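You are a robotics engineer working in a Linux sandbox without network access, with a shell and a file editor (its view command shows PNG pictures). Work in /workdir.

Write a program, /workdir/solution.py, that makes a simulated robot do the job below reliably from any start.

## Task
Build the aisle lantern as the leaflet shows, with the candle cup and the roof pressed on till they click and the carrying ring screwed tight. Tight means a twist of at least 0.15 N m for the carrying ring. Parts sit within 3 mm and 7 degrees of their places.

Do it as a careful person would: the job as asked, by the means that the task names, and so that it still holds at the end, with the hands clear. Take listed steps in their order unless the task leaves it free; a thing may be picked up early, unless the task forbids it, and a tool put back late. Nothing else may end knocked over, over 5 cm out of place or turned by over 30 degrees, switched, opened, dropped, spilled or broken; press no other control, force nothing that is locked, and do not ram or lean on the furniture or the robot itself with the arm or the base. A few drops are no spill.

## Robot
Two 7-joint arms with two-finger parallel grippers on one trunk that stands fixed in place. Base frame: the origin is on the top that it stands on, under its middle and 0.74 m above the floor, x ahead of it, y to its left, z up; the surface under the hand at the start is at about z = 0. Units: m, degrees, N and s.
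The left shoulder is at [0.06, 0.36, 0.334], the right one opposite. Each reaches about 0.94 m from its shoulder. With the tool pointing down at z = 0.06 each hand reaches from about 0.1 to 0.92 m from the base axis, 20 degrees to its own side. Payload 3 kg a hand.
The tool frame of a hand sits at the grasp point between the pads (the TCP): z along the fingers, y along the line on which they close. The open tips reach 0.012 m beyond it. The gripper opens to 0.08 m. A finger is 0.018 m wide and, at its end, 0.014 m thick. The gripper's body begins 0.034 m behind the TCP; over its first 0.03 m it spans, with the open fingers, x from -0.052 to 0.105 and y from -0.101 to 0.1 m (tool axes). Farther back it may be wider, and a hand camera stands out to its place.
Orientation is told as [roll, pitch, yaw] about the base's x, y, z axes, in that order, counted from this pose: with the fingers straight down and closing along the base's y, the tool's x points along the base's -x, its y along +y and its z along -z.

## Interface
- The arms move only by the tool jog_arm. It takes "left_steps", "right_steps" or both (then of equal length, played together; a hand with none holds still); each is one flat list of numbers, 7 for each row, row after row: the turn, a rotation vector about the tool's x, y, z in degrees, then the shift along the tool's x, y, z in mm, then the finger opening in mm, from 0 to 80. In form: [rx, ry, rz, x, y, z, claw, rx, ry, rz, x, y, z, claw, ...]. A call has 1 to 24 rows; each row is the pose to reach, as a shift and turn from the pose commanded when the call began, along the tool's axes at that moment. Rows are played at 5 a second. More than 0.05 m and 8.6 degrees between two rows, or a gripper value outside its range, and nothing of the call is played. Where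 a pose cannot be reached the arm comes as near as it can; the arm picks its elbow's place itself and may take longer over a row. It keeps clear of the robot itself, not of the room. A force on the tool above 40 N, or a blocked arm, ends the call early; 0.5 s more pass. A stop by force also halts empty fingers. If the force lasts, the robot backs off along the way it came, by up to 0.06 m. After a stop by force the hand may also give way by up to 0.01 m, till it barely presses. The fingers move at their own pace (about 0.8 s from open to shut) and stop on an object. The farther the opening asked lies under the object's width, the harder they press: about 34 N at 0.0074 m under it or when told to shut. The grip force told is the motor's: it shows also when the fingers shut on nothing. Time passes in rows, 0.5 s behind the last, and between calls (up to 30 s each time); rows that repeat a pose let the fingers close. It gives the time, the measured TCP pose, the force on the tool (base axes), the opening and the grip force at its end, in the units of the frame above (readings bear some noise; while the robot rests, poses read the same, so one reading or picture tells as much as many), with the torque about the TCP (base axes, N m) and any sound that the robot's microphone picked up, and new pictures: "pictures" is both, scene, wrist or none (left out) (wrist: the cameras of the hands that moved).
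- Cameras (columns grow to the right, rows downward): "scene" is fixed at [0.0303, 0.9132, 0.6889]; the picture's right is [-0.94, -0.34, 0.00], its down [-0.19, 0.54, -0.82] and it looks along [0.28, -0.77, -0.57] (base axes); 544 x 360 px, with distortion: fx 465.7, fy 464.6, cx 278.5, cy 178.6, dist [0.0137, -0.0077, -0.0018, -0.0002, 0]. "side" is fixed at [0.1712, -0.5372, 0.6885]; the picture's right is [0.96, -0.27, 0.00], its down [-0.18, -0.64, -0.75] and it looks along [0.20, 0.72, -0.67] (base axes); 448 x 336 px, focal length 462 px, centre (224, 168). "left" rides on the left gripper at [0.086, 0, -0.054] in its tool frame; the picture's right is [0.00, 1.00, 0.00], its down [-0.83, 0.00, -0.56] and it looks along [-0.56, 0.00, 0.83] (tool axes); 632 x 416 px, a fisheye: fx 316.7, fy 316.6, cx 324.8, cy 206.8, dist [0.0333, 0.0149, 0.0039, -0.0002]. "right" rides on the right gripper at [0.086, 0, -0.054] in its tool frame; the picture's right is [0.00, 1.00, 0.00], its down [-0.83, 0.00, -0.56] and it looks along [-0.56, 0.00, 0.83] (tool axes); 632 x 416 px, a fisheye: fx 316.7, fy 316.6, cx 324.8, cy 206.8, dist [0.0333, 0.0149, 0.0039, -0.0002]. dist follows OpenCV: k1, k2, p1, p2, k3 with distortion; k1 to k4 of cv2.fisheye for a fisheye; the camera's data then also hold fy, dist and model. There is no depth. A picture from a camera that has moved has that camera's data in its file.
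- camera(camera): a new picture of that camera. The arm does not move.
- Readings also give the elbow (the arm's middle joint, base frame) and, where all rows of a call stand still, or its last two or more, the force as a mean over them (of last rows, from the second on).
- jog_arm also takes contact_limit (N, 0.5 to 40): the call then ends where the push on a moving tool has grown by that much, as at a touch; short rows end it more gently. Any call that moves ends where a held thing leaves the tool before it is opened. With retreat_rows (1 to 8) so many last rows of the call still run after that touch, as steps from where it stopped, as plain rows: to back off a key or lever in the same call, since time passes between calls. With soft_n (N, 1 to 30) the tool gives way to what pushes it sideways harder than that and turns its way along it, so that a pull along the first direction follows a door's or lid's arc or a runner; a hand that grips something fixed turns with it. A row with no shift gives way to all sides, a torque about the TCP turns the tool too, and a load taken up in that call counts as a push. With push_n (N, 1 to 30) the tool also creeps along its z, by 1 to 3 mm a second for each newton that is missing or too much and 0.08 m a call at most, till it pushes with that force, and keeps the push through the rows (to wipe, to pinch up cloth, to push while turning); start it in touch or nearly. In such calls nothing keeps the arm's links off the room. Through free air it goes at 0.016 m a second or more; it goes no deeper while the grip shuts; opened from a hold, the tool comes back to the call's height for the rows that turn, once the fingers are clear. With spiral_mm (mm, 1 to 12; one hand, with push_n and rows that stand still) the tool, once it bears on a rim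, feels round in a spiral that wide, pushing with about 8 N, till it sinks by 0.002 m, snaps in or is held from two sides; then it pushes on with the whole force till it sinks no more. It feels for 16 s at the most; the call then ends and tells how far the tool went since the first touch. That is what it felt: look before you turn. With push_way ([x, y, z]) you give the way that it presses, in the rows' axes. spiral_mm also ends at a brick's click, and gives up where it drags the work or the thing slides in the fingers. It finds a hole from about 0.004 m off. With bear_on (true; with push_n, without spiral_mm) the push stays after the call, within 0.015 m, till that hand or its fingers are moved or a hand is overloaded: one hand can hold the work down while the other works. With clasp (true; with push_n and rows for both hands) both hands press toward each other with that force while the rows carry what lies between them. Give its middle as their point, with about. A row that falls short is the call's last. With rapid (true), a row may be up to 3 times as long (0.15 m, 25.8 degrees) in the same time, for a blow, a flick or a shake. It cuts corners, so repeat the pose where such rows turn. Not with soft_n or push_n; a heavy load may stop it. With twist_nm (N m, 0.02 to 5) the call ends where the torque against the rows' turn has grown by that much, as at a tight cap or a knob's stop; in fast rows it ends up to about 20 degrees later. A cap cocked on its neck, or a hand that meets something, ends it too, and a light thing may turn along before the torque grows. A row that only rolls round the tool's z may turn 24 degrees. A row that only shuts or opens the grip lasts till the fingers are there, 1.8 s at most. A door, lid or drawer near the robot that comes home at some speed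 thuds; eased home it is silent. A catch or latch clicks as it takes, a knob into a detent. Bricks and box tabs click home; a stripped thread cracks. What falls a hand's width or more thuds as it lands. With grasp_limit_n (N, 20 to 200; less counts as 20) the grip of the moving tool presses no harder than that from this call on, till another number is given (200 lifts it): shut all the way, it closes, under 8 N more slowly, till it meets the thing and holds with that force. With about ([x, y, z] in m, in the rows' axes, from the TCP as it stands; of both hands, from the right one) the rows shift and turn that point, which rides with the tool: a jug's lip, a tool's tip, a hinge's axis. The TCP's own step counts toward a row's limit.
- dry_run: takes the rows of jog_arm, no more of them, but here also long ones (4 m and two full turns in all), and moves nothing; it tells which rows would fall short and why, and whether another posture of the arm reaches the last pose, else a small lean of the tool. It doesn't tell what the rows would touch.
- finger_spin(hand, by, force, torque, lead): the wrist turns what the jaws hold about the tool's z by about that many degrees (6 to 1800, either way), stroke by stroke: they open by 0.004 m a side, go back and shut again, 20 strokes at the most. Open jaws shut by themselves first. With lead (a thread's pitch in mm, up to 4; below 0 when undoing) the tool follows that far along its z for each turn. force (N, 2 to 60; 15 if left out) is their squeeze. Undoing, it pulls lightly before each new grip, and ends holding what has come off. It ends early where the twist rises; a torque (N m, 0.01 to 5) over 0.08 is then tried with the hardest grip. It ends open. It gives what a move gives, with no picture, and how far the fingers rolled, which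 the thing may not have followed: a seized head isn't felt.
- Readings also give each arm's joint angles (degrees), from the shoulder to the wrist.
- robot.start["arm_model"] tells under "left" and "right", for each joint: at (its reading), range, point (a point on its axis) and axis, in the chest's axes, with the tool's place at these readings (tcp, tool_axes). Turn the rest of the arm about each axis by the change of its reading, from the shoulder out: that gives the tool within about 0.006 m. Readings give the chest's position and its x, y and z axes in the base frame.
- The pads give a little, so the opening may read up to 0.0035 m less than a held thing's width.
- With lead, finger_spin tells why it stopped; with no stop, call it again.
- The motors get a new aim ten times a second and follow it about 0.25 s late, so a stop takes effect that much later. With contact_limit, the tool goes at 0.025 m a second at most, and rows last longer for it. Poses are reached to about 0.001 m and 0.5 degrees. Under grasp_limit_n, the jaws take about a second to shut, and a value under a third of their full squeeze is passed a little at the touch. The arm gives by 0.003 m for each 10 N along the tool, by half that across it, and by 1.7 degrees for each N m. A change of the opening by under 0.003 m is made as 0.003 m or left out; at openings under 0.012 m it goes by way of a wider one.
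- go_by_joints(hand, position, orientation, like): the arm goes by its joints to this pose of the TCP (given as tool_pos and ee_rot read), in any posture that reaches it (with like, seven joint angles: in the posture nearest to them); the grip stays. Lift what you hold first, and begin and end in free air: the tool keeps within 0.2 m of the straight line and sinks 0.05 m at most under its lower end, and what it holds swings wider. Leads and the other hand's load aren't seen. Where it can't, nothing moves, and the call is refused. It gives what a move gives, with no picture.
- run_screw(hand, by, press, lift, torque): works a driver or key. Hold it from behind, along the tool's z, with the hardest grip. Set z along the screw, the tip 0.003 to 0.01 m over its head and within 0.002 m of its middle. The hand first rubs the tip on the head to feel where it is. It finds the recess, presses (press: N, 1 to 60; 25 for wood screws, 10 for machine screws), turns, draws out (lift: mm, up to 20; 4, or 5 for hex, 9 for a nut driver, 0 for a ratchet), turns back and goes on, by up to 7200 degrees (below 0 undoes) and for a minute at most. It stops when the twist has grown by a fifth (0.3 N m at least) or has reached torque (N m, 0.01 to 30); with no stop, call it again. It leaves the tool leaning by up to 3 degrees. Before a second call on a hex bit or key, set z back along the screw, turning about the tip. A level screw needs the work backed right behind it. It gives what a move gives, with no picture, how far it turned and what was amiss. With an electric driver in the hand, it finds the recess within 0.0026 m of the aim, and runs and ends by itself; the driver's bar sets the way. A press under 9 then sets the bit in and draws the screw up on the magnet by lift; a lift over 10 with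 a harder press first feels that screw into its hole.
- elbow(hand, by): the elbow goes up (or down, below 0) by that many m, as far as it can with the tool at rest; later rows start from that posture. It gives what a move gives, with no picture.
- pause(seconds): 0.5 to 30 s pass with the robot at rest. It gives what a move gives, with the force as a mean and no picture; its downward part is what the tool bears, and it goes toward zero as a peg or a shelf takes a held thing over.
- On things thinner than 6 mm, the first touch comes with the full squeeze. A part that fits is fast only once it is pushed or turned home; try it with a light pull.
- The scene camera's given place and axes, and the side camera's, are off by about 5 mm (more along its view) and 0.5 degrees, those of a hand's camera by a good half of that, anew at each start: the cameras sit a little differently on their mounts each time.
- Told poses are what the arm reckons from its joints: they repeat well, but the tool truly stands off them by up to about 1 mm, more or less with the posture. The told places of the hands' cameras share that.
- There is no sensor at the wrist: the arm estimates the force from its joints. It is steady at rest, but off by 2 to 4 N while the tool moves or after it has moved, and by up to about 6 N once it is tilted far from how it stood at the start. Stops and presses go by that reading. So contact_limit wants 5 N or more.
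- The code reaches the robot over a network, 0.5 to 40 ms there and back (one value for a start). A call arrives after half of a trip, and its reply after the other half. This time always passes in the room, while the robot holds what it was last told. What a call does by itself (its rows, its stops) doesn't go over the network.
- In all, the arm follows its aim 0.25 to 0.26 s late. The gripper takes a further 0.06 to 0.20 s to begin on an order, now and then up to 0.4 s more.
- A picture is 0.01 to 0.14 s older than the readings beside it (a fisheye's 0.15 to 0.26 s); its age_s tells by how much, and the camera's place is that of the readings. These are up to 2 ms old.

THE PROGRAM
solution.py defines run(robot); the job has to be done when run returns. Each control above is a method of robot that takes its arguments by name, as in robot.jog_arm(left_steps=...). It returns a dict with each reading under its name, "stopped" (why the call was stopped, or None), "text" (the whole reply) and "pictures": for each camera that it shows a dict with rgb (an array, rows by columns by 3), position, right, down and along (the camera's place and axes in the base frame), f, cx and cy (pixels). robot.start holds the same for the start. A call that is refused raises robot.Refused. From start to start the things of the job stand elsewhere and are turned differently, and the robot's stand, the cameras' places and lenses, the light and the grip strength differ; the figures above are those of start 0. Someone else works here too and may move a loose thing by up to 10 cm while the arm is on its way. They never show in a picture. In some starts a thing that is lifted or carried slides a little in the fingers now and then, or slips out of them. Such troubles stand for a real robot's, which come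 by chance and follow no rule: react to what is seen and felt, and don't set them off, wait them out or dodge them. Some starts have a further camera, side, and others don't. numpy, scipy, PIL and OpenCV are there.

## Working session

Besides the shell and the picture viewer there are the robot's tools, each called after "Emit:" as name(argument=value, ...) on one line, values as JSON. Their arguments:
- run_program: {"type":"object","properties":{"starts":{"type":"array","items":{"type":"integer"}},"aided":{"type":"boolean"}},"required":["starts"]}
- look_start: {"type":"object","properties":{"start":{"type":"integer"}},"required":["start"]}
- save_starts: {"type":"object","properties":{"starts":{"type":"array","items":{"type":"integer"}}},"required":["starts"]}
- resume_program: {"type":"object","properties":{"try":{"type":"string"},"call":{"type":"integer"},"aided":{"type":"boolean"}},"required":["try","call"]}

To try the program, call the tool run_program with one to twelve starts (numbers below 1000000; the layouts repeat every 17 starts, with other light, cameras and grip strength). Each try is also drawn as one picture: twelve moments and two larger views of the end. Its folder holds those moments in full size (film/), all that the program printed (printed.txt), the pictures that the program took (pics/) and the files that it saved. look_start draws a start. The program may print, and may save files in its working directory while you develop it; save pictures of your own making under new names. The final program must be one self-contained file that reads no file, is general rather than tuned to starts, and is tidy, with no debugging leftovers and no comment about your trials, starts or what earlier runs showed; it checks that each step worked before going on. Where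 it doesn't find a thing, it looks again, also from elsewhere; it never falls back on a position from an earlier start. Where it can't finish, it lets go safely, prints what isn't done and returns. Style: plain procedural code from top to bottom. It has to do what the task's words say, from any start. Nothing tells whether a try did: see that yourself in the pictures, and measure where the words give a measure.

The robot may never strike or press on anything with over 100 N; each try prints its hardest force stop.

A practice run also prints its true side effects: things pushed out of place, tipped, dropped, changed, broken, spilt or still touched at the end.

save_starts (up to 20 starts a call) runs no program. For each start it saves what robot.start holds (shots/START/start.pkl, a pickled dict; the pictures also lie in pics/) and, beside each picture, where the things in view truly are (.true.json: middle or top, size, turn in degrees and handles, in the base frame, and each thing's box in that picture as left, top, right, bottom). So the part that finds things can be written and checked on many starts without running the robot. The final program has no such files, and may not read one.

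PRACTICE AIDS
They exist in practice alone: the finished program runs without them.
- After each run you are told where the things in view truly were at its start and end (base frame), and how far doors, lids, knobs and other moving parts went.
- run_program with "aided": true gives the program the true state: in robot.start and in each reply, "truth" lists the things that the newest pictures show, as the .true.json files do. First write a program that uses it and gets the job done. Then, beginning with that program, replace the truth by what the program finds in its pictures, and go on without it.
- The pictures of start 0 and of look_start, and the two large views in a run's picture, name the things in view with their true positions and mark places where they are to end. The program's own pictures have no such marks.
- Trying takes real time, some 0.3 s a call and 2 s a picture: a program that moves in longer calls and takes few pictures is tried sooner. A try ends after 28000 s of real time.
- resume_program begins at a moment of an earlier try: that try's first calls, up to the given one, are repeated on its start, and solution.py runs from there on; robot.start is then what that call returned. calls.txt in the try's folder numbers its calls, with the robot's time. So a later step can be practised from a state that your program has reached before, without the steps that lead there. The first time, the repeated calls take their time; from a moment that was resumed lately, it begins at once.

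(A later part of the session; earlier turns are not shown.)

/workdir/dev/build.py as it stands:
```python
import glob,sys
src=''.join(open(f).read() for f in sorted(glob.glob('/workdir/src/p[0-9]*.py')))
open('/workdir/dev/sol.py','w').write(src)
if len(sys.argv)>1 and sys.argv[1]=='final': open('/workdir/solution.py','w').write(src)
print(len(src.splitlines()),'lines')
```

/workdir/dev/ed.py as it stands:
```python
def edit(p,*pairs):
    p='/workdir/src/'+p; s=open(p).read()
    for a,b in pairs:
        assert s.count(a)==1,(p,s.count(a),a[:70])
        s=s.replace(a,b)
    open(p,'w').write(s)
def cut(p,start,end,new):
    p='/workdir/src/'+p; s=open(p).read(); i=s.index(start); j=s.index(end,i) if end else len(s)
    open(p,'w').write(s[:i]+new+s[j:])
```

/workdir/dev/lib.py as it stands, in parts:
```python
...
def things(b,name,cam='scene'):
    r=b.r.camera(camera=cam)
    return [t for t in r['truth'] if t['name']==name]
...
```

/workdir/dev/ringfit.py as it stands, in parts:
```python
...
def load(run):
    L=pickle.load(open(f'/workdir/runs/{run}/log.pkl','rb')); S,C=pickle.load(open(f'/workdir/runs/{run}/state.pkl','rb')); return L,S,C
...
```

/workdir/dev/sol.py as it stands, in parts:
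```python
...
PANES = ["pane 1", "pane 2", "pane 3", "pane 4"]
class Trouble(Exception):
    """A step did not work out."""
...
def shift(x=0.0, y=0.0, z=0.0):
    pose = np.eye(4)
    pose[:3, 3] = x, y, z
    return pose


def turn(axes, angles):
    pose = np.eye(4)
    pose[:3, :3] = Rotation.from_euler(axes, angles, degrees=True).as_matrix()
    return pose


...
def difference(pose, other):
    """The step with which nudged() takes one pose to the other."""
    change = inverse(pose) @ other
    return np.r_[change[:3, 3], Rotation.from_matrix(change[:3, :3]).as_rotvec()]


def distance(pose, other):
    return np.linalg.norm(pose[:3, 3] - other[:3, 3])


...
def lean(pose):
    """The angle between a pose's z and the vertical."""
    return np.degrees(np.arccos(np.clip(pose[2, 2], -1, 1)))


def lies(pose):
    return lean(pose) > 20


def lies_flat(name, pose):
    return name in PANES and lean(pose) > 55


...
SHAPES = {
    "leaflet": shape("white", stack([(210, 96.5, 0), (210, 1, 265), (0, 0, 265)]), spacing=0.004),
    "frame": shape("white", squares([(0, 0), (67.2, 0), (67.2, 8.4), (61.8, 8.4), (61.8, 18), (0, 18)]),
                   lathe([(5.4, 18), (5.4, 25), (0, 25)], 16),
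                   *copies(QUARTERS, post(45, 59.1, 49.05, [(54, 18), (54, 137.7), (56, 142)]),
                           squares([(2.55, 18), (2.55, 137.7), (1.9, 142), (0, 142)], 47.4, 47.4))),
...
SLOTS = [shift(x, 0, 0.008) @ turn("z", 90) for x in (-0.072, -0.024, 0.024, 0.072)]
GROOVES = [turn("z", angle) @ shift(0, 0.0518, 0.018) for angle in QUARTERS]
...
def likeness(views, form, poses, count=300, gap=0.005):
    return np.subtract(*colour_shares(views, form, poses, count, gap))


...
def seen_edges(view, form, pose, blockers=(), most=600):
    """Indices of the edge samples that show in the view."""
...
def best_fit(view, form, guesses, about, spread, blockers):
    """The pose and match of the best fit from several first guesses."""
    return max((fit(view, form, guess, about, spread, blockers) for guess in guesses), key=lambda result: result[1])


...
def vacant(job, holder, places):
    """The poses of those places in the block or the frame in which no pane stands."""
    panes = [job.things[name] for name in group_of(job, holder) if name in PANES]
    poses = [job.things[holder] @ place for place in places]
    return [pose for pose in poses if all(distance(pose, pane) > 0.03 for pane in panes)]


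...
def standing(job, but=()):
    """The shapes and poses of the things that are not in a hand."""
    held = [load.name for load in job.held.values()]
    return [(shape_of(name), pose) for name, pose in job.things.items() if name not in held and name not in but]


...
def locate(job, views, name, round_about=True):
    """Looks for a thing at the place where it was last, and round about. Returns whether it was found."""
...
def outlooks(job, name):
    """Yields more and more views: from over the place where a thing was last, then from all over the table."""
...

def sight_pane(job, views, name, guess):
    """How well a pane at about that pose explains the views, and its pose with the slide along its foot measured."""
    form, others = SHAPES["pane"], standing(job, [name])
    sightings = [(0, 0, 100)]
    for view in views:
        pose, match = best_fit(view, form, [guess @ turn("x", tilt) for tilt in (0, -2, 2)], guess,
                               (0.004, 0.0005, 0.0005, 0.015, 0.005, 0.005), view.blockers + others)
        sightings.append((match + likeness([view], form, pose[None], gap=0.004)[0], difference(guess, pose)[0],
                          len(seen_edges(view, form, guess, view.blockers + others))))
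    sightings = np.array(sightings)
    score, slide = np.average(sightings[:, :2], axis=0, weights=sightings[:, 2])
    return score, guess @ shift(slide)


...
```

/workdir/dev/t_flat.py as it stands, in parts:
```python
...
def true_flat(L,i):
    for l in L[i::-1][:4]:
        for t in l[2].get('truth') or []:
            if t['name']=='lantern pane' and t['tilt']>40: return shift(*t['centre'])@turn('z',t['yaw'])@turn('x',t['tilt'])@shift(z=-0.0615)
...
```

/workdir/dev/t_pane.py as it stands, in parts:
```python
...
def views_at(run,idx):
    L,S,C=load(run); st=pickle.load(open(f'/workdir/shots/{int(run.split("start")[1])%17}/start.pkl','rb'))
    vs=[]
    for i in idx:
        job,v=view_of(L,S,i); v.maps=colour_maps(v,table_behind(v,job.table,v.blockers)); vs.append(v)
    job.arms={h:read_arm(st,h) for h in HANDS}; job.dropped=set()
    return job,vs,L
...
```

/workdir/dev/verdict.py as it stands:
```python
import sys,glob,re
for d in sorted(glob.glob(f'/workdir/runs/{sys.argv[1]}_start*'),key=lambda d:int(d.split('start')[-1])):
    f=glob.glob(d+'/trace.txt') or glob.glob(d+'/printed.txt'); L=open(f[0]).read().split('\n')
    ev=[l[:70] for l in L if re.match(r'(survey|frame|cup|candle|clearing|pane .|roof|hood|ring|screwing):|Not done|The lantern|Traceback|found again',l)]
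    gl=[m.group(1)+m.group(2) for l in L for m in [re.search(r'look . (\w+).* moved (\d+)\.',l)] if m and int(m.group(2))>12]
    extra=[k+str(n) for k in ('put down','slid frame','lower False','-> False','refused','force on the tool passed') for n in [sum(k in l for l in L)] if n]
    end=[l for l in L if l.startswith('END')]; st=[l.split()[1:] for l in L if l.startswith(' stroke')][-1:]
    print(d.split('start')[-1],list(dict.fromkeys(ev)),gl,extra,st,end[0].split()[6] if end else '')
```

View /workdir/view/s.png

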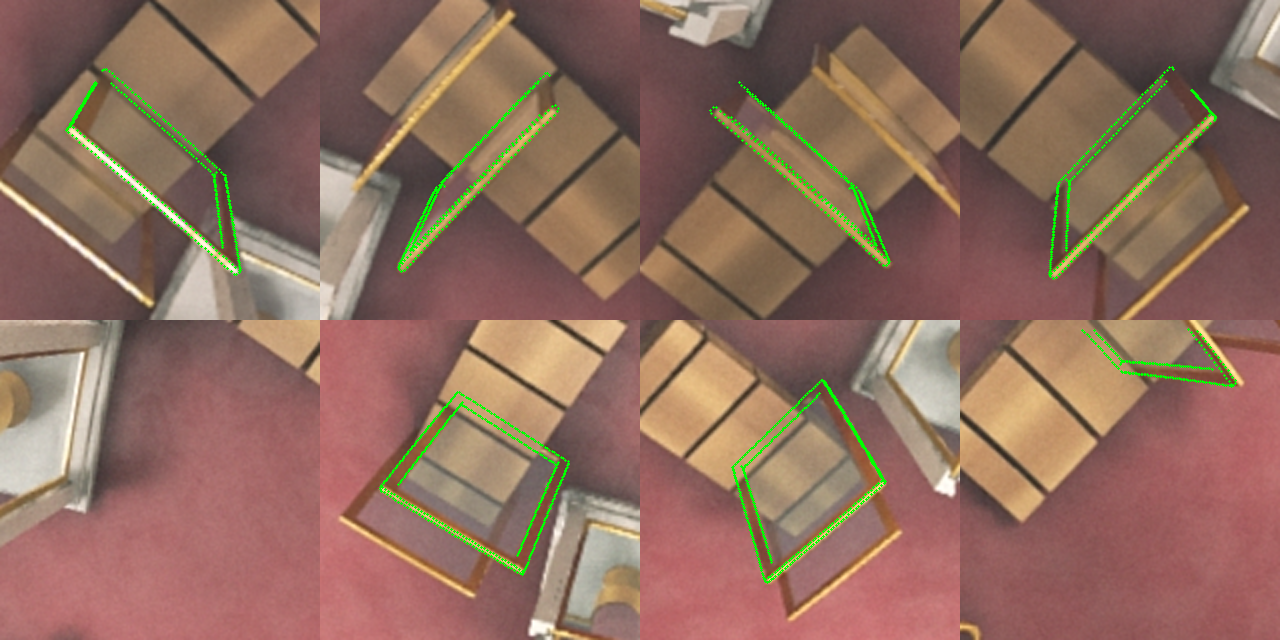

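```bash
cd /workdir/dev; export OMP_NUM_THREADS=1; cat > e_tmp.py <<'EOF'
from ed import *
cut('p5_world.py','def sight_pane',None,'''def sight_pane(job, views, name, place, play):
    """How well the views are explained by a pane that has slid along its foot by up to that much from a place and
    leans a little, and its pose with the slide measured."""
    form, others = SHAPES["pane"], standing(job, [name])
    guesses = np.array([place @ shift(slide) @ turn("x", tilt)
                        for slide in np.arange(-play, play + 0.001, 0.004) for tilt in range(-3, 4)])
    guess = guesses[np.argmax(likeness(views, form, guesses, gap=0.004))]
    sightings = [(0, difference(place, guess)[0], 100)]
    for view in views:
        pose, match = best_fit(view, form, [guess @ turn("x", tilt) for tilt in (0, -2, 2)], guess,
                               (0.004, 0.0005, 0.0005, 0.015, 0.005, 0.005), view.blockers + others)
        sightings.append((match + likeness([view], form, pose[None], gap=0.004)[0], difference(place, pose)[0],
                          len(seen_edges(view, form, guess, view.blockers + others))))
    sightings = np.array(sightings)
    score, slide = np.average(sightings[:, :2], axis=0, weights=sightings[:, 2])
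    return score, place @ shift(slide)


def find_pane(job, name):
    """Finds a fallen pane in a free slot, leaning from there on its neighbour, in a free groove, or lying flat."""
    for views in outlooks(job, name):
        if not locate(job, views, "block", round_about=False):
            locate(job, views, "block")
        slots = vacant(job, "block", SLOTS)
        slots += [slot @ shift(z=0.021) @ turn("x", -27 * side) for slot in slots for side in (-1, 1)
                  if any(distance(slot @ shift(0, 0.048 * side), job.things[pane]) < 0.02 for pane in job.rack[1:])]
        sightings = [(*sight_pane(job, views, name, slot, 0.036), job.rack) for slot in slots]
        sightings += [(*sight_pane(job, views, name, groove, 0), job.lantern) for groove in vacant(job, "frame", GROOVES)]
        score, pose, group = max(sightings, key=lambda sighting: sighting[0])
        if score > 0.6:
            job.things[name] = pose
            group.append(name)
            return
        if locate(job, views, name):
            return
    raise Trouble(f"cannot find the {name}")
''')
EOF
python3 e_tmp.py; python3 build.py; grep -n "def vacant" -A5 sol.py; cat > t_panes.py <<'EOF'
from t_flat import *
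import glob
def cases():
    for d in sorted(glob.glob('/workdir/runs/03[1-9]_start*')+glob.glob('/workdir/runs/025_start*')):
        run=d.split('/')[-1]
        try: S,C=pickle.load(open(d+'/state.pkl','rb'))
        except Exception: continue
        prev=None; n=0
        for i in sorted(S):
            f=S[i].get('fallen')
            if f in PANES and f!=prev and i+3 in S and n<2: n+=1; yield run,i,f
            prev=f
SP=sol.sight_pane
for run,i,name in list(cases())[int(sys.argv[1])::2]:
    job,views,L=views_at(run,range(i,i+4)); out=[]
    def sp(job,views,name,place,play):
        r=SP(job,views,name,place,play); out.append((r[0],f"{'g' if play==0 else 'l' if lies(place) else 's'}{r[0]:.2f}/{difference(place,r[1])[0]*1000:.0f}")); return r
    sol.sight_pane=sp; sol.outlooks=lambda job,name:[views]; t0=time.time()
    try: sol.find_pane(job,name); res=f'lean {lean(job.things[name]):.0f}'
    except Trouble: res='NOT FOUND'
    T=true_flat(L,i+3)
    print(run,i,name,res,'true flat' if T is not None else '',[o[1] for o in sorted(out)[::-1][:3]],f'{time.time()-t0:.0f}s',flush=True)
EOF
python3 t_panes.py 0 > /tmp/a.txt 2>&1 & python3 t_panes.py 1 > /tmp/b.txt 2>&1; wait; sort /tmp/a.txt /tmp/b.txt
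```

```text
2082 lines
930:def vacant(job, holder, places):
931-    """The poses of those places in the block or the frame in which no pane stands."""
932-    panes = [job.things[name] for name in group_of(job, holder) if name in PANES]
933-    poses = [job.things[holder] @ place for place in places]
934-    return [pose for pose in poses if all(distance(pose, pane) > 0.03 for pane in panes)]
935-
031_start0 13 pane 1 lean 106 true flat ['l0.34/0', 'g0.34/2', 'g0.33/2'] 7s
031_start0 37 pane 1 lean 106 true flat ['s0.39/5', 's0.33/6', 's0.30/20'] 8s
031_start1 15 pane 2 lean 90 true flat ['g0.50/1', 'l0.44/-1', 's0.39/8'] 8s
031_start1 34 pane 2 lean 106 true flat ['s0.37/9', 's0.36/3', 'g0.36/1'] 8s
031_start10 23 pane 3 lean 90 true flat ['l0.57/0', 's0.54/1', 's0.42/7'] 8s
031_start12 10 pane 1 lean 106 true flat ['l0.53/-1', 'g0.36/-1', 'g0.33/-6'] 7s
031_start13 18 pane 2 lean 90 true flat ['l0.40/-1', 's0.32/-1', 'g0.32/0'] 7s
031_start13 29 pane 4 lean 0 true flat ['s0.85/1', 's0.51/-0', 'g0.27/2'] 3s
031_start2 20 pane 3 lean 27 true flat ['l0.62/-4', 's0.52/0', 's0.51/-0'] 3s
031_start3 20 pane 3 lean 0  ['s0.96/-1', 'l0.67/-0', 'g0.41/1'] 3s
031_start3 31 pane 4 lean 106 true flat ['s0.37/8', 'g0.37/-2', 's0.36/9'] 8s
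031_start7 25 pane 4 lean 90 true flat ['s0.43/-8', 's0.40/-5', 'g0.34/-1'] 7s
032_start0 14 pane 1 lean 106 true flat ['l0.38/-1', 'g0.36/1', 'g0.32/2'] 7s
032_start0 35 pane 1 lean 90 true flat ['s0.46/0', 'g0.34/-2', 's0.32/3'] 8s
032_start13 18 pane 2 lean 90 true flat ['l0.43/-1', 'g0.34/0', 's0.30/-1'] 7s
032_start13 34 pane 2 lean 90 true flat ['s0.31/0', 's0.27/-7', 'g0.23/-1'] 9s
032_start2 20 pane 3 lean 90 true flat ['l0.57/-5', 's0.51/1', 's0.48/1'] 9s
032_start2 31 pane 3 lean 90 true flat ['s0.48/0', 's0.42/-0', 's0.41/5'] 7s
032_start21 17 pane 2 lean 90 true flat ['l0.54/-7', 'g0.46/1', 's0.31/-8'] 8s
032_start21 23 pane 3 lean 27 true flat ['l1.21/-12', 'g0.49/1', 'g0.31/2'] 4s
032_start22 20 pane 3 lean 90 true flat ['l0.52/3', 'g0.26/1', 'g0.24/2'] 8s
032_start26 15 pane 2 lean 0  ['s0.98/-1', 'l0.53/0', 'g0.30/-7'] 3s
032_start26 26 pane 3 lean 90 true flat ['l0.56/3', 'g0.37/-3', 's0.29/8'] 8s
032_start29 15 pane 2 lean 90 true flat ['l0.51/-6', 'g0.40/1', 'g0.36/-3'] 9s
032_start31 25 pane 4 lean 90 true flat ['s0.33/6', 'g0.32/-2', 's0.27/7'] 8s
033_start0 13 pane 1 lean 106 true flat ['l0.41/-0', 'g0.35/2', 's0.34/5'] 7s
033_start0 34 pane 1 lean 90 true flat ['s0.41/-1', 'g0.34/-2', 's0.28/7'] 7s
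033_start12 10 pane 1 lean 106 true flat ['l0.46/-0', 'g0.34/1', 's0.32/4'] 7s
033_start12 31 pane 1 lean 106 true flat ['s0.39/-5', 's0.35/4', 'g0.33/-3'] 7s
033_start13 21 pane 2 lean 90 true flat ['l0.44/-4', 's0.32/-0', 'g0.29/1'] 9s
033_start13 37 pane 2 lean 90 true flat ['s0.33/-0', 'g0.29/-2', 's0.28/-7'] 7s
033_start15 25 pane 4 lean 90 true flat ['s0.43/0', 's0.41/0', 's0.38/26'] 7s
033_start3 25 pane 4 lean 106 true flat ['g0.39/-2', 's0.38/8', 's0.36/8'] 7s
033_start3 31 pane 4 lean 90 true flat ['g0.37/-1', 's0.29/-5', 's0.28/9'] 8s
033_start8 10 pane 1 lean 106 true flat ['l0.54/-5', 's0.34/-2', 'g0.33/2'] 6s
033_start8 31 pane 1 lean 90 true flat ['s0.49/-2', 's0.47/-1', 's0.32/-4'] 7s
034_start100 34 pane 3 lean 0  ['s0.85/19', 'l0.55/-0', 'g0.29/-1'] 3s
034_start105 26 pane 1 lean 0  ['s0.98/1', 'l0.55/1', 'g0.28/0'] 2s
034_start106 42 pane 4 lean 0  ['s1.00/1', 's0.37/7', 's0.31/9'] 2s
034_start109 30 pane 3 lean 0  ['s0.95/-1', 'l0.65/0', 'g0.46/-3'] 3s
```

```bash
cd /workdir/dev; export OMP_NUM_THREADS=1; cat > t_tmp.py <<'EOF'
from t_flat import *
SP=sol.sight_pane
for run,i,name in (('025_start37',22,'pane 2'),('025_start44',20,'pane 1'),('025_start48',14,'pane 1'),('025_start43',26,'pane 4'),('025_start36',31,'pane 1'),('025_start45',36,'pane 2')):
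    job,views,L=views_at(run,range(i,i+4)); out=[]
    if name in job.rack: job.rack.remove(name)
    def sp(job,views,name,place,play):
        r=SP(job,views,name,place,play); out.append((r[0],f"{'g' if play==0 else 'l' if lies(place) else 's'}{r[0]:.2f}/{difference(place,r[1])[0]*1000:.0f}")); return r
    sol.sight_pane=sp; sol.outlooks=lambda job,name:[views]; t0=time.time()
    try: sol.find_pane(job,name); res=f'lean {lean(job.things[name]):.0f}'
    except Trouble: res='NOT FOUND'
    print(run,i,name,res,[o[1] for o in sorted(out)[::-1][:3]],'others',[(p[-1],p in job.lantern,round(SP(job,views,p,job.things[p],0)[0],2)) for p in job.rack[1:]+job.lantern[1:] if p in PANES and p!=name],flush=True)
EOF
python3 t_tmp.py
```

```text
025_start37 22 pane 2 lean 27 ['l1.07/-2', 'g0.37/-1', 's0.36/-4'] others [('3', False, np.float64(0.32)), ('4', False, np.float64(0.99)), ('1', True, np.float64(0.9))]
025_start44 20 pane 1 lean 27 ['l1.10/-3', 's0.38/-5', 'g0.35/0'] others [('2', False, np.float64(0.21)), ('3', False, np.float64(0.92)), ('4', False, np.float64(1.03))]
025_start48 14 pane 1 lean 27 ['l1.21/-1', 's0.46/-3', 'g0.37/0'] others [('2', False, np.float64(0.52)), ('3', False, np.float64(0.88)), ('4', False, np.float64(1.14))]
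025_start43 26 pane 4 lean 90 ['s0.24/32', 'g0.21/-2', 's0.17/12'] others [('1', True, np.float64(0.76)), ('2', True, np.float64(0.82)), ('3', True, np.float64(0.79))]
025_start36 31 pane 1 lean 0 ['s0.82/-1', 'l0.59/0', 'g0.31/-2'] others [('2', False, np.float64(0.95)), ('3', False, np.float64(0.96)), ('4', False, np.float64(1.02))]
025_start45 36 pane 2 lean 0 ['s0.82/1', 'l0.53/-1', 'g0.33/-1'] others [('3', False, np.float64(0.74)), ('4', False, np.float64(0.88)), ('1', True, np.float64(0.93))]
```

```bash
cd /workdir/dev; export OMP_NUM_THREADS=1; cat > e_tmp.py <<'EOF'
from ed import *
edit('p5_world.py',('''        if score > 0.6:
            job.things[name] = pose
            group.append(name)
            return
        if locate(job, views, name):
            return
''','''        if score < 0.75 and locate(job, views, name) and lies_flat(name, job.things[name]):
            return
        if score > 0.62:
            job.things[name] = pose
            group.append(name)
            return
'''))
EOF
python3 e_tmp.py; python3 build.py; python3 t_panes.py 0 > /tmp/a.txt 2>&1 & python3 t_panes.py 1 > /tmp/b.txt 2>&1; wait; sort /tmp/a.txt /tmp/b.txt | grep -v "lean 90 true flat\|lean 106 true flat"
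```

```text
2082 lines
031_start13 29 pane 4 lean 0 true flat ['s0.85/1', 's0.51/-0', 'g0.27/2'] 3s
031_start3 20 pane 3 lean 0  ['s0.96/-1', 'l0.67/-0', 'g0.41/1'] 3s
032_start21 23 pane 3 lean 27 true flat ['l1.21/-12', 'g0.49/1', 'g0.31/2'] 4s
032_start26 15 pane 2 lean 0  ['s0.98/-1', 'l0.53/0', 'g0.30/-7'] 3s
034_start100 34 pane 3 lean 0  ['s0.85/19', 'l0.55/-0', 'g0.29/-1'] 3s
034_start105 26 pane 1 lean 0  ['s0.98/1', 'l0.55/1', 'g0.28/0'] 2s
034_start106 42 pane 4 lean 0  ['s1.00/1', 's0.37/7', 's0.31/9'] 2s
034_start109 30 pane 3 lean 0  ['s0.95/-1', 'l0.65/0', 'g0.46/-3'] 3s
```

Emit:
run_program(starts=[111,112,113,114,115,116,117,118,119,120,121,122])

```text
start 111: the program ran to its end; ended at 682 s after 393 calls; force stops 0; side effects: none; picture: runs/035_start111/film.png
truly, at the start (base frame, m): lantern frame middle [0.402, 0.195, 0.072], turned 60.0 degrees; votive candle middle [0.236, 0.281, 0.026], turned -180.0 degrees; lantern pane middle [0.247, 0.019, 0.07], turned 27.0 degrees; lantern pane middle [0.267, -0.021, 0.07], turned 27.0 degrees; lantern pane middle [0.291, -0.066, 0.07], turned 27.0 degrees; lantern pane middle [0.311, -0.106, 0.07], turned 27.0 degrees; chimney hood middle [0.194, 0.135, 0.006], turned 5.0 degrees; candle cup middle [0.169, 0.266, 0.024], turned -135.0 degrees; lantern roof middle [0.282, 0.447, 0.046], turned 0.0 degrees; carrying ring middle [0.413, -0.015, 0.01], turned -127.0 degrees; leaflet middle [0.551, 0.544, 0.133], turned -88.0 degrees; pane block middle [0.279, -0.043, 0.016], turned -63.0 degrees
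truly, at the end (base frame, m): lantern frame middle [0.401, 0.195, 0.072], turned 59.0 degrees; votive candle middle [0.402, 0.195, 0.077], turned 163.0 degrees; lantern pane middle [0.374, 0.151, 0.08], turned -31.0 degrees; lantern pane middle [0.357, 0.222, 0.08], turned 59.0 degrees; lantern pane middle [0.428, 0.239, 0.08], turned -31.0 degrees; lantern pane middle [0.445, 0.168, 0.08], turned 59.0 degrees; chimney hood middle [0.401, 0.195, 0.209], turned -12.0 degrees; candle cup middle [0.401, 0.195, 0.042], turned -47.0 degrees; lantern roof middle [0.401, 0.195, 0.181], turned 59.0 degrees; carrying ring middle [0.401, 0.195, 0.243], turned -176.0 degrees; pane block middle [0.279, -0.044, 0.016], turned -63.0 degrees

start 112: the program ran to its end; ended at 714 s after 409 calls; force stops 0; side effects: none; picture: runs/035_start112/film.png
truly, at the start (base frame, m): lantern frame middle [0.139, 0.122, 0.072], turned -131.0 degrees; votive candle middle [0.333, 0.432, 0.026], turned 28.0 degrees; lantern pane middle [0.372, -0.009, 0.07], turned -79.0 degrees; lantern pane middle [0.328, -0.018, 0.07], turned -79.0 degrees; lantern pane middle [0.278, -0.028, 0.07], turned -79.0 degrees; lantern pane middle [0.234, -0.036, 0.07], turned -79.0 degrees; chimney hood middle [0.366, 0.212, 0.006], turned 146.0 degrees; candle cup middle [0.467, 0.13, 0.024], turned -72.0 degrees; lantern roof middle [0.518, 0.392, 0.046], turned 36.0 degrees; carrying ring middle [0.125, -0.054, 0.01], turned -115.0 degrees; leaflet middle [0.685, 0.092, 0.133], turned -134.0 degrees; pane block middle [0.303, -0.023, 0.016], turned -169.0 degrees
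truly, at the end (base frame, m): lantern frame middle [0.216, 0.128, 0.072], turned -132.0 degrees; votive candle middle [0.217, 0.127, 0.077], turned 61.0 degrees; lantern pane middle [0.178, 0.163, 0.08], turned -132.0 degrees; lantern pane middle [0.182, 0.09, 0.08], turned -42.0 degrees; lantern pane middle [0.255, 0.094, 0.08], turned -132.0 degrees; lantern pane middle [0.251, 0.166, 0.08], turned -42.0 degrees; chimney hood middle [0.215, 0.128, 0.209], turned -150.0 degrees; candle cup middle [0.216, 0.128, 0.042], turned -9.0 degrees; lantern roof middle [0.216, 0.128, 0.181], turned 48.0 degrees; carrying ring middle [0.216, 0.128, 0.243], turned 113.0 degrees; pane block middle [0.303, -0.023, 0.016], turned -169.0 degrees

start 113: the program ran to its end; ended at 820 s after 472 calls; force stops 0; side effects: none; picture: runs/035_start113/film.png
truly, at the start (base frame, m): lantern frame middle [0.215, 0.013, 0.072], turned 88.0 degrees; votive candle middle [0.402, 0.111, 0.026], turned -75.0 degrees; lantern pane middle [0.447, -0.031, 0.07], turned -2.0 degrees; lantern pane middle [0.445, -0.075, 0.07], turned -2.0 degrees; lantern pane middle [0.443, -0.127, 0.07], turned -2.0 degrees; lantern pane middle [0.441, -0.171, 0.07], turned -2.0 degrees; chimney hood middle [0.477, -0.264, 0.006], turned 172.0 degrees; candle cup middle [0.223, 0.193, 0.024], turned -180.0 degrees; lantern roof middle [0.375, 0.33, 0.046], turned 127.0 degrees; carrying ring middle [0.334, -0.077, 0.01], turned 26.0 degrees; leaflet middle [0.609, 0.356, 0.133], turned -87.0 degrees; pane block middle [0.444, -0.101, 0.016], turned -92.0 degrees
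truly, at the end (base frame, m): lantern frame middle [0.245, 0.044, 0.072], turned 88.0 degrees; votive candle middle [0.246, 0.043, 0.077], turned -32.0 degrees; lantern pane middle [0.244, -0.008, 0.08], turned -2.0 degrees; lantern pane middle [0.297, 0.041, 0.08], turned 88.0 degrees; lantern pane middle [0.248, 0.095, 0.08], turned -2.0 degrees; lantern pane middle [0.194, 0.046, 0.08], turned 88.0 degrees; chimney hood middle [0.244, 0.044, 0.209], turned -145.0 degrees; candle cup middle [0.245, 0.044, 0.042], turned 163.0 degrees; lantern roof middle [0.245, 0.044, 0.181], turned 88.0 degrees; carrying ring middle [0.245, 0.044, 0.243], turned -179.0 degrees; pane block middle [0.444, -0.101, 0.016], turned -92.0 degrees

start 114: the program ran to its end; ended at 688 s after 383 calls; force stops 0; side effects: none; picture: runs/035_start114/film.png
truly, at the start (base frame, m): lantern frame middle [0.332, 0.133, 0.072], turned -9.0 degrees; votive candle middle [0.209, 0.204, 0.026], turned 94.0 degrees; lantern pane middle [0.305, 0.006, 0.07], turned -1.0 degrees; lantern pane middle [0.304, -0.038, 0.07], turned -1.0 degrees; lantern pane middle [0.303, -0.089, 0.07], turned -1.0 degrees; lantern pane middle [0.302, -0.134, 0.07], turned -1.0 degrees; chimney hood middle [0.48, 0.199, 0.006], turned -50.0 degrees; candle cup middle [0.214, 0.307, 0.024], turned 98.0 degrees; lantern roof middle [0.398, 0.35, 0.046], turned 145.0 degrees; carrying ring middle [0.145, 0.119, 0.01], turned 70.0 degrees; leaflet middle [0.651, 0.334, 0.133], turned -89.0 degrees; pane block middle [0.303, -0.064, 0.016], turned -91.0 degrees
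truly, at the end (base frame, m): lantern frame middle [0.332, 0.133, 0.072], turned -10.0 degrees; votive candle middle [0.331, 0.133, 0.077], turned 39.0 degrees; lantern pane middle [0.28, 0.143, 0.08], turned 80.0 degrees; lantern pane middle [0.341, 0.185, 0.08], turned -10.0 degrees; lantern pane middle [0.323, 0.083, 0.08], turned -10.0 degrees; lantern pane middle [0.382, 0.125, 0.08], turned -100.0 degrees; chimney hood middle [0.331, 0.134, 0.209], turned -45.0 degrees; candle cup middle [0.332, 0.133, 0.042], turned 148.0 degrees; lantern roof middle [0.332, 0.133, 0.181], turned 81.0 degrees; carrying ring middle [0.332, 0.133, 0.243], turned -156.0 degrees; pane block middle [0.303, -0.064, 0.016], turned -91.0 degrees

start 115: the program ran to its end; ended at 673 s after 385 calls; force stops 0; side effects: none; picture: runs/035_start115/film.png
truly, at the start (base frame, m): lantern frame middle [0.181, 0.104, 0.072], turned 61.0 degrees; votive candle middle [0.358, 0.43, 0.026], turned -78.0 degrees; lantern pane middle [0.344, -0.021, 0.07], turned 21.0 degrees; lantern pane middle [0.36, -0.063, 0.07], turned 21.0 degrees; lantern pane middle [0.379, -0.111, 0.07], turned 21.0 degrees; lantern pane middle [0.395, -0.152, 0.07], turned 21.0 degrees; chimney hood middle [0.346, 0.211, 0.006], turned -119.0 degrees; candle cup middle [0.45, 0.266, 0.024], turned 114.0 degrees; lantern roof middle [0.235, 0.466, 0.046], turned 10.0 degrees; carrying ring middle [0.224, -0.077, 0.01], turned -130.0 degrees; pane block middle [0.37, -0.087, 0.016], turned -69.0 degrees; leaflet middle [0.611, 0.491, 0.133], turned -94.0 degrees
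truly, at the end (base frame, m): lantern frame middle [0.215, 0.128, 0.072], turned 61.0 degrees; votive candle middle [0.215, 0.128, 0.077], turned -47.0 degrees; lantern pane middle [0.17, 0.153, 0.08], turned 61.0 degrees; lantern pane middle [0.24, 0.174, 0.08], turned -29.0 degrees; lantern pane middle [0.189, 0.084, 0.08], turned 151.0 degrees; lantern pane middle [0.26, 0.104, 0.08], turned 61.0 degrees; chimney hood middle [0.214, 0.129, 0.209], turned -43.0 degrees; candle cup middle [0.215, 0.128, 0.042], turned 162.0 degrees; lantern roof middle [0.215, 0.128, 0.181], turned -29.0 degrees; carrying ring middle [0.215, 0.128, 0.243], turned -24.0 degrees; pane block middle [0.37, -0.087, 0.016], turned -69.0 degrees

start 116: the program ran to its end; ended at 1026 s after 495 calls; force stops 0; side effects: none; picture: runs/035_start116/film.png
truly, at the start (base frame, m): lantern frame middle [0.353, 0.166, 0.072], turned 40.0 degrees; votive candle middle [0.318, 0.339, 0.026], turned 69.0 degrees; lantern pane middle [0.233, 0.031, 0.07], turned -36.0 degrees; lantern pane middle [0.207, -0.005, 0.07], turned -36.0 degrees; lantern pane middle [0.176, -0.047, 0.07], turned -36.0 degrees; lantern pane middle [0.15, -0.082, 0.07], turned -36.0 degrees; chimney hood middle [0.426, -0.066, 0.006], turned -48.0 degrees; candle cup middle [0.504, 0.135, 0.024], turned 4.0 degrees; lantern roof middle [0.52, 0.347, 0.046], turned -15.0 degrees; carrying ring middle [0.136, 0.074, 0.01], turned 63.0 degrees; leaflet middle [0.701, 0.105, 0.133], turned -138.0 degrees
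truly, at the end (base frame, m): lantern frame middle [0.353, 0.166, 0.072], turned 40.0 degrees; votive candle middle [0.318, 0.339, 0.026], turned 69.0 degrees; lantern pane middle [0.233, 0.031, 0.07], turned -36.0 degrees; lantern pane middle [0.207, -0.005, 0.07], turned -36.0 degrees; lantern pane middle [0.176, -0.047, 0.07], turned -36.0 degrees; lantern pane middle [0.15, -0.082, 0.07], turned -36.0 degrees; chimney hood middle [0.426, -0.066, 0.006], turned -48.0 degrees; candle cup middle [0.582, 0.238, 0.024], turned -126.0 degrees; lantern roof middle [0.52, 0.347, 0.046], turned -15.0 degrees; carrying ring middle [0.136, 0.074, 0.01], turned 63.0 degrees; leaflet middle [0.701, 0.105, 0.133], turned -138.0 degrees

start 117: the program ran to its end; ended at 689 s after 393 calls; force stops 0; side effects: none; picture: runs/035_start117/film.png
truly, at the start (base frame, m): lantern frame middle [0.228, 0.106, 0.072], turned -159.0 degrees; votive candle middle [0.159, 0.243, 0.026], turned -155.0 degrees; lantern pane middle [0.386, 0.097, 0.07], turned 2.0 degrees; lantern pane middle [0.388, 0.053, 0.07], turned 2.0 degrees; lantern pane middle [0.391, 0.001, 0.07], turned 2.0 degrees; lantern pane middle [0.393, -0.043, 0.07], turned 2.0 degrees; chimney hood middle [0.381, -0.217, 0.006], turned 179.0 degrees; candle cup middle [0.29, 0.31, 0.024], turned -50.0 degrees; lantern roof middle [0.26, 0.488, 0.046], turned 19.0 degrees; carrying ring middle [0.467, -0.16, 0.01], turned 95.0 degrees; leaflet middle [0.636, 0.463, 0.133], turned -87.0 degrees; pane block middle [0.389, 0.027, 0.016], turned -88.0 degrees
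truly, at the end (base frame, m): lantern frame middle [0.228, 0.106, 0.072], turned -159.0 degrees; votive candle middle [0.228, 0.106, 0.077], turned -74.0 degrees; lantern pane middle [0.179, 0.088, 0.08], turned -69.0 degrees; lantern pane middle [0.276, 0.125, 0.08], turned -69.0 degrees; lantern pane middle [0.21, 0.155, 0.08], turned 21.0 degrees; lantern pane middle [0.246, 0.058, 0.08], turned 21.0 degrees; chimney hood middle [0.228, 0.106, 0.209], turned -134.0 degrees; candle cup middle [0.228, 0.106, 0.042], turned -14.0 degrees; lantern roof middle [0.228, 0.106, 0.181], turned -69.0 degrees; carrying ring middle [0.228, 0.106, 0.243], turned 178.0 degrees; pane block middle [0.389, 0.027, 0.016], turned -87.0 degrees

start 118: the program ran to its end; ended at 697 s after 411 calls; force stops 1, the hardest at 40 N; side effects: none; picture: runs/035_start118/film.png
truly, at the start (base frame, m): lantern frame middle [0.188, 0.159, 0.072], turned -74.0 degrees; votive candle middle [0.355, 0.361, 0.026], turned 22.0 degrees; lantern pane middle [0.315, -0.085, 0.07], turned -61.0 degrees; lantern pane middle [0.276, -0.106, 0.07], turned -61.0 degrees; lantern pane middle [0.23, -0.131, 0.07], turned -61.0 degrees; lantern pane middle [0.191, -0.152, 0.07], turned -61.0 degrees; chimney hood middle [0.288, 0.319, 0.006], turned 94.0 degrees; candle cup middle [0.338, 0.115, 0.024], turned -36.0 degrees; lantern roof middle [0.552, 0.359, 0.046], turned -137.0 degrees; carrying ring middle [0.115, -0.038, 0.01], turned 179.0 degrees; leaflet middle [0.708, 0.212, 0.133], turned -135.0 degrees; pane block middle [0.253, -0.119, 0.016], turned -151.0 degrees
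truly, at the end (base frame, m): lantern frame middle [0.215, 0.134, 0.072], turned -74.0 degrees; votive candle middle [0.215, 0.133, 0.077], turned 68.0 degrees; lantern pane middle [0.165, 0.119, 0.08], turned -74.0 degrees; lantern pane middle [0.201, 0.184, 0.08], turned 16.0 degrees; lantern pane middle [0.265, 0.149, 0.08], turned -74.0 degrees; lantern pane middle [0.23, 0.085, 0.08], turned 16.0 degrees; chimney hood middle [0.216, 0.134, 0.209], turned 94.0 degrees; candle cup middle [0.215, 0.134, 0.042], turned 10.0 degrees; lantern roof middle [0.215, 0.134, 0.181], turned -164.0 degrees; carrying ring middle [0.183, -0.05, 0.011], turned 125.0 degrees; pane block middle [0.262, -0.128, 0.016], turned -149.0 degrees

start 119: the program ran to its end; ended at 791 s after 429 calls; force stops 0; side effects: none; picture: runs/035_start119/film.png
truly, at the start (base frame, m): lantern frame middle [0.179, 0.191, 0.072], turned -88.0 degrees; votive candle middle [0.295, 0.24, 0.026], turned 149.0 degrees; lantern pane middle [0.379, 0.02, 0.07], turned -6.0 degrees; lantern pane middle [0.374, -0.024, 0.07], turned -6.0 degrees; lantern pane middle [0.368, -0.075, 0.07], turned -6.0 degrees; lantern pane middle [0.363, -0.119, 0.07], turned -6.0 degrees; chimney hood middle [0.523, -0.002, 0.006], turned -123.0 degrees; candle cup middle [0.436, 0.133, 0.024], turned 61.0 degrees; lantern roof middle [0.338, 0.445, 0.046], turned -97.0 degrees; carrying ring middle [0.21, -0.006, 0.01], turned 56.0 degrees; pane block middle [0.371, -0.049, 0.016], turned -96.0 degrees; leaflet middle [0.615, 0.392, 0.133], turned -86.0 degrees
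truly, at the end (base frame, m): lantern frame middle [0.213, 0.134, 0.072], turned -93.0 degrees; votive candle middle [0.213, 0.134, 0.077], turned 146.0 degrees; lantern pane middle [0.161, 0.137, 0.08], turned 87.0 degrees; lantern pane middle [0.265, 0.131, 0.08], turned 87.0 degrees; lantern pane middle [0.216, 0.186, 0.08], turned -3.0 degrees; lantern pane middle [0.21, 0.083, 0.08], turned -3.0 degrees; chimney hood middle [0.212, 0.134, 0.209], turned -96.0 degrees; candle cup middle [0.213, 0.134, 0.042], turned -3.0 degrees; lantern roof middle [0.213, 0.134, 0.181], turned -4.0 degrees; carrying ring middle [0.213, 0.134, 0.243], turned 151.0 degrees; pane block middle [0.371, -0.049, 0.016], turned -96.0 degrees

start 120: the program ran to its end; ended at 738 s after 425 calls; force stops 0; side effects: none; picture: runs/035_start120/film.png
truly, at the start (base frame, m): lantern frame middle [0.324, 0.023, 0.072], turned 5.0 degrees; votive candle middle [0.218, 0.204, 0.026], turned 6.0 degrees; lantern pane middle [0.38, -0.096, 0.07], turned 5.0 degrees; lantern pane middle [0.384, -0.14, 0.07], turned 5.0 degrees; lantern pane middle [0.388, -0.191, 0.07], turned 5.0 degrees; lantern pane middle [0.392, -0.236, 0.07], turned 5.0 degrees; chimney hood middle [0.19, -0.112, 0.006], turned 166.0 degrees; candle cup middle [0.393, 0.176, 0.024], turned 132.0 degrees; lantern roof middle [0.356, 0.386, 0.046], turned 158.0 degrees; carrying ring middle [0.49, -0.063, 0.01], turned 41.0 degrees; leaflet middle [0.618, 0.239, 0.133], turned -97.0 degrees; pane block middle [0.386, -0.166, 0.016], turned -85.0 degrees
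truly, at the end (base frame, m): lantern frame middle [0.324, 0.023, 0.072], turned 5.0 degrees; votive candle middle [0.323, 0.024, 0.077], turned 26.0 degrees; lantern pane middle [0.375, 0.028, 0.08], turned 95.0 degrees; lantern pane middle [0.319, 0.075, 0.08], turned 5.0 degrees; lantern pane middle [0.273, 0.018, 0.08], turned -85.0 degrees; lantern pane middle [0.328, -0.028, 0.08], turned 6.0 degrees; chimney hood middle [0.324, 0.024, 0.209], turned 156.0 degrees; candle cup middle [0.324, 0.023, 0.042], turned 92.0 degrees; lantern roof middle [0.324, 0.023, 0.181], turned -174.0 degrees; carrying ring middle [0.324, 0.023, 0.243], turned 163.0 degrees; pane block middle [0.386, -0.166, 0.016], turned -85.0 degrees

start 121: the program ran to its end; ended at 696 s after 405 calls; force stops 0; side effects: none; picture: runs/035_start121/film.png
truly, at the start (base frame, m): lantern frame middle [0.267, 0.106, 0.072], turned 96.0 degrees; votive candle middle [0.214, 0.272, 0.026], turned -41.0 degrees; lantern pane middle [0.368, -0.018, 0.07], turned 11.0 degrees; lantern pane middle [0.376, -0.062, 0.07], turned 11.0 degrees; lantern pane middle [0.385, -0.112, 0.07], turned 11.0 degrees; lantern pane middle [0.394, -0.156, 0.07], turned 11.0 degrees; chimney hood middle [0.1, -0.148, 0.006], turned 169.0 degrees; candle cup middle [0.444, 0.169, 0.024], turned 180.0 degrees; lantern roof middle [0.388, 0.368, 0.046], turned 11.0 degrees; carrying ring middle [0.078, 0.142, 0.01], turned -131.0 degrees; leaflet middle [0.591, 0.45, 0.133], turned -90.0 degrees; pane block middle [0.381, -0.087, 0.016], turned -79.0 degrees
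truly, at the end (base frame, m): lantern frame middle [0.39, 0.099, 0.072], turned 97.0 degrees; votive candle middle [0.39, 0.099, 0.077], turned -93.0 degrees; lantern pane middle [0.441, 0.106, 0.08], turned 97.0 degrees; lantern pane middle [0.339, 0.093, 0.08], turned 97.0 degrees; lantern pane middle [0.384, 0.151, 0.08], turned 7.0 degrees; lantern pane middle [0.396, 0.048, 0.08], turned 7.0 degrees; chimney hood middle [0.39, 0.1, 0.209], turned 161.0 degrees; candle cup middle [0.39, 0.099, 0.042], turned 157.0 degrees; lantern roof middle [0.39, 0.099, 0.181], turned -83.0 degrees; carrying ring middle [0.39, 0.099, 0.243], turned 12.0 degrees; pane block middle [0.381, -0.087, 0.016], turned -79.0 degrees

start 122: the program ran to its end; ended at 643 s after 370 calls; force stops 0; side effects: none; picture: runs/035_start122/film.png
truly, at the start (base frame, m): lantern frame middle [0.238, -0.099, 0.072], turned -174.0 degrees; votive candle middle [0.474, 0.051, 0.026], turned 34.0 degrees; lantern pane middle [0.552, -0.171, 0.07], turned -30.0 degrees; lantern pane middle [0.53, -0.21, 0.07], turned -30.0 degrees; lantern pane middle [0.504, -0.254, 0.07], turned -30.0 degrees; lantern pane middle [0.482, -0.293, 0.07], turned -30.0 degrees; chimney hood middle [0.334, -0.337, 0.006], turned 134.0 degrees; candle cup middle [0.21, 0.297, 0.024], turned 117.0 degrees; lantern roof middle [0.339, 0.158, 0.046], turned 113.0 degrees; carrying ring middle [0.259, -0.438, 0.01], turned 10.0 degrees; leaflet middle [0.629, 0.184, 0.133], turned -93.0 degrees; pane block middle [0.517, -0.232, 0.016], turned -120.0 degrees
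truly, at the end (base frame, m): lantern frame middle [0.239, -0.099, 0.072], turned -175.0 degrees; votive candle middle [0.238, -0.099, 0.077], turned 39.0 degrees; lantern pane middle [0.187, -0.104, 0.08], turned -85.0 degrees; lantern pane middle [0.235, -0.047, 0.08], turned 5.0 degrees; lantern pane middle [0.29, -0.095, 0.08], turned -85.0 degrees; lantern pane middle [0.243, -0.15, 0.08], turned 5.0 degrees; chimney hood middle [0.239, -0.099, 0.209], turned 154.0 degrees; candle cup middle [0.239, -0.099, 0.042], turned 122.0 degrees; lantern roof middle [0.239, -0.099, 0.181], turned 95.0 degrees; carrying ring middle [0.239, -0.099, 0.243], turned 129.0 degrees
```

```bash
cd /workdir/dev; python3 verdict.py 035; ls /workdir/runs/035_start116 /workdir/runs/035_start118 | head -50; wc -l /workdir/runs/035_start116/trace.txt /workdir/runs/035_start118/trace.txt
```

```text
111 ['pane 3: the pane 3 slipped out of the fingers', 'The lantern is built.'] [] ['put down2'] [['1110', '0.58']] 682.4
112 ['ring: the left arm has no way there: it found no way there; nothing mo', 'The lantern is built.'] [] ['put down3', 'slid frame1', 'refused1'] [['1108', '0.57']] 713.5
113 ['pane 2: the pane 2 slipped out of the fingers', 'roof: the roof slipped out of the fingers', 'found again roof', 'The lantern is built.'] [] ['put down1', 'slid frame2'] [['1115', '0.63']] 820.1
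114 ['The lantern is built.'] ['roof102', 'ring27'] ['put down2', '-> False2'] [['1113', '0.78']] 688.2
115 ['The lantern is built.'] [] ['put down2', 'slid frame1'] [['1111', '0.52']] 673.4
116 ['cup: the cup slipped out of the fingers', 'found again cup', 'cup: the cup was not where the fingers sought it', 'cup: cannot get hold of the cup', 'Not done: cup, candle, clearing, pane 1, pane 2, pane 3, pane 4, roof,'] ['cup52', 'cup24', 'cup27', 'cup20', 'cup24', 'cup24', 'cup27', 'cup22', 'cup25', 'cup21', 'cup25', 'cup22', 'cup25', 'cup21', 'cup25', 'cup25', 'cup27', 'cup21', 'cup25', 'cup25', 'cup26', 'cup21', 'cup26', 'cup22', 'cup25', 'cup24', 'cup28', 'cup24', 'cup28', 'cup22', 'cup26', 'cup24', 'cup28', 'cup22', 'cup25', 'cup21'] ['-> False36'] [] 1025.8
117 ['pane 4: the pane 4 slipped out of the fingers', 'The lantern is built.'] [] ['put down2'] [['1108', '0.57']] 689.5
118 ['pane 4: the right arm has no way there: it found no way there; nothing', 'pane 4: the pane 4 cannot be set in with this grip', 'ring: the right arm has no way there: it found no way there; nothing m', 'Not done: ring, screwing'] ['cup116'] ['put down3', 'slid frame1', '-> False1', 'refused13', 'force on the tool passed1'] [] 696.8
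119 ['The lantern is built.'] ['frame100', 'frame20', 'ring18', 'ring17'] ['put down3', 'slid frame3', '-> False4'] [['1111', '0.37']] 791.0
120 ['pane 3: the pane 3 slipped out of the fingers', 'pane 4: the pane 4 slipped out of the fingers', 'The lantern is built.'] [] ['put down1'] [['1106', '0.5']] 738.0
121 ['roof: the roof slipped out of the fingers', 'found again roof', 'The lantern is built.'] ['roof68', 'ring13'] ['put down1', 'slid frame1', '-> False3'] [['1107', '0.62']] 695.5
122 ['The lantern is built.'] ['ring13'] ['put down2', '-> False1'] [['1112', '0.59']] 643.4
/workdir/runs/035_start116:
calls.txt
film
film.png
log.pkl
pics
printed.txt
solution.py
state.pkl
trace.txt

/workdir/runs/035_start118:
calls.txt
film
film.png
log.pkl
pics
printed.txt
solution.py
state.pkl
trace.txt
  126 /workdir/runs/035_start116/trace.txt
  124 /workdir/runs/035_start118/trace.txt
  250 total
```

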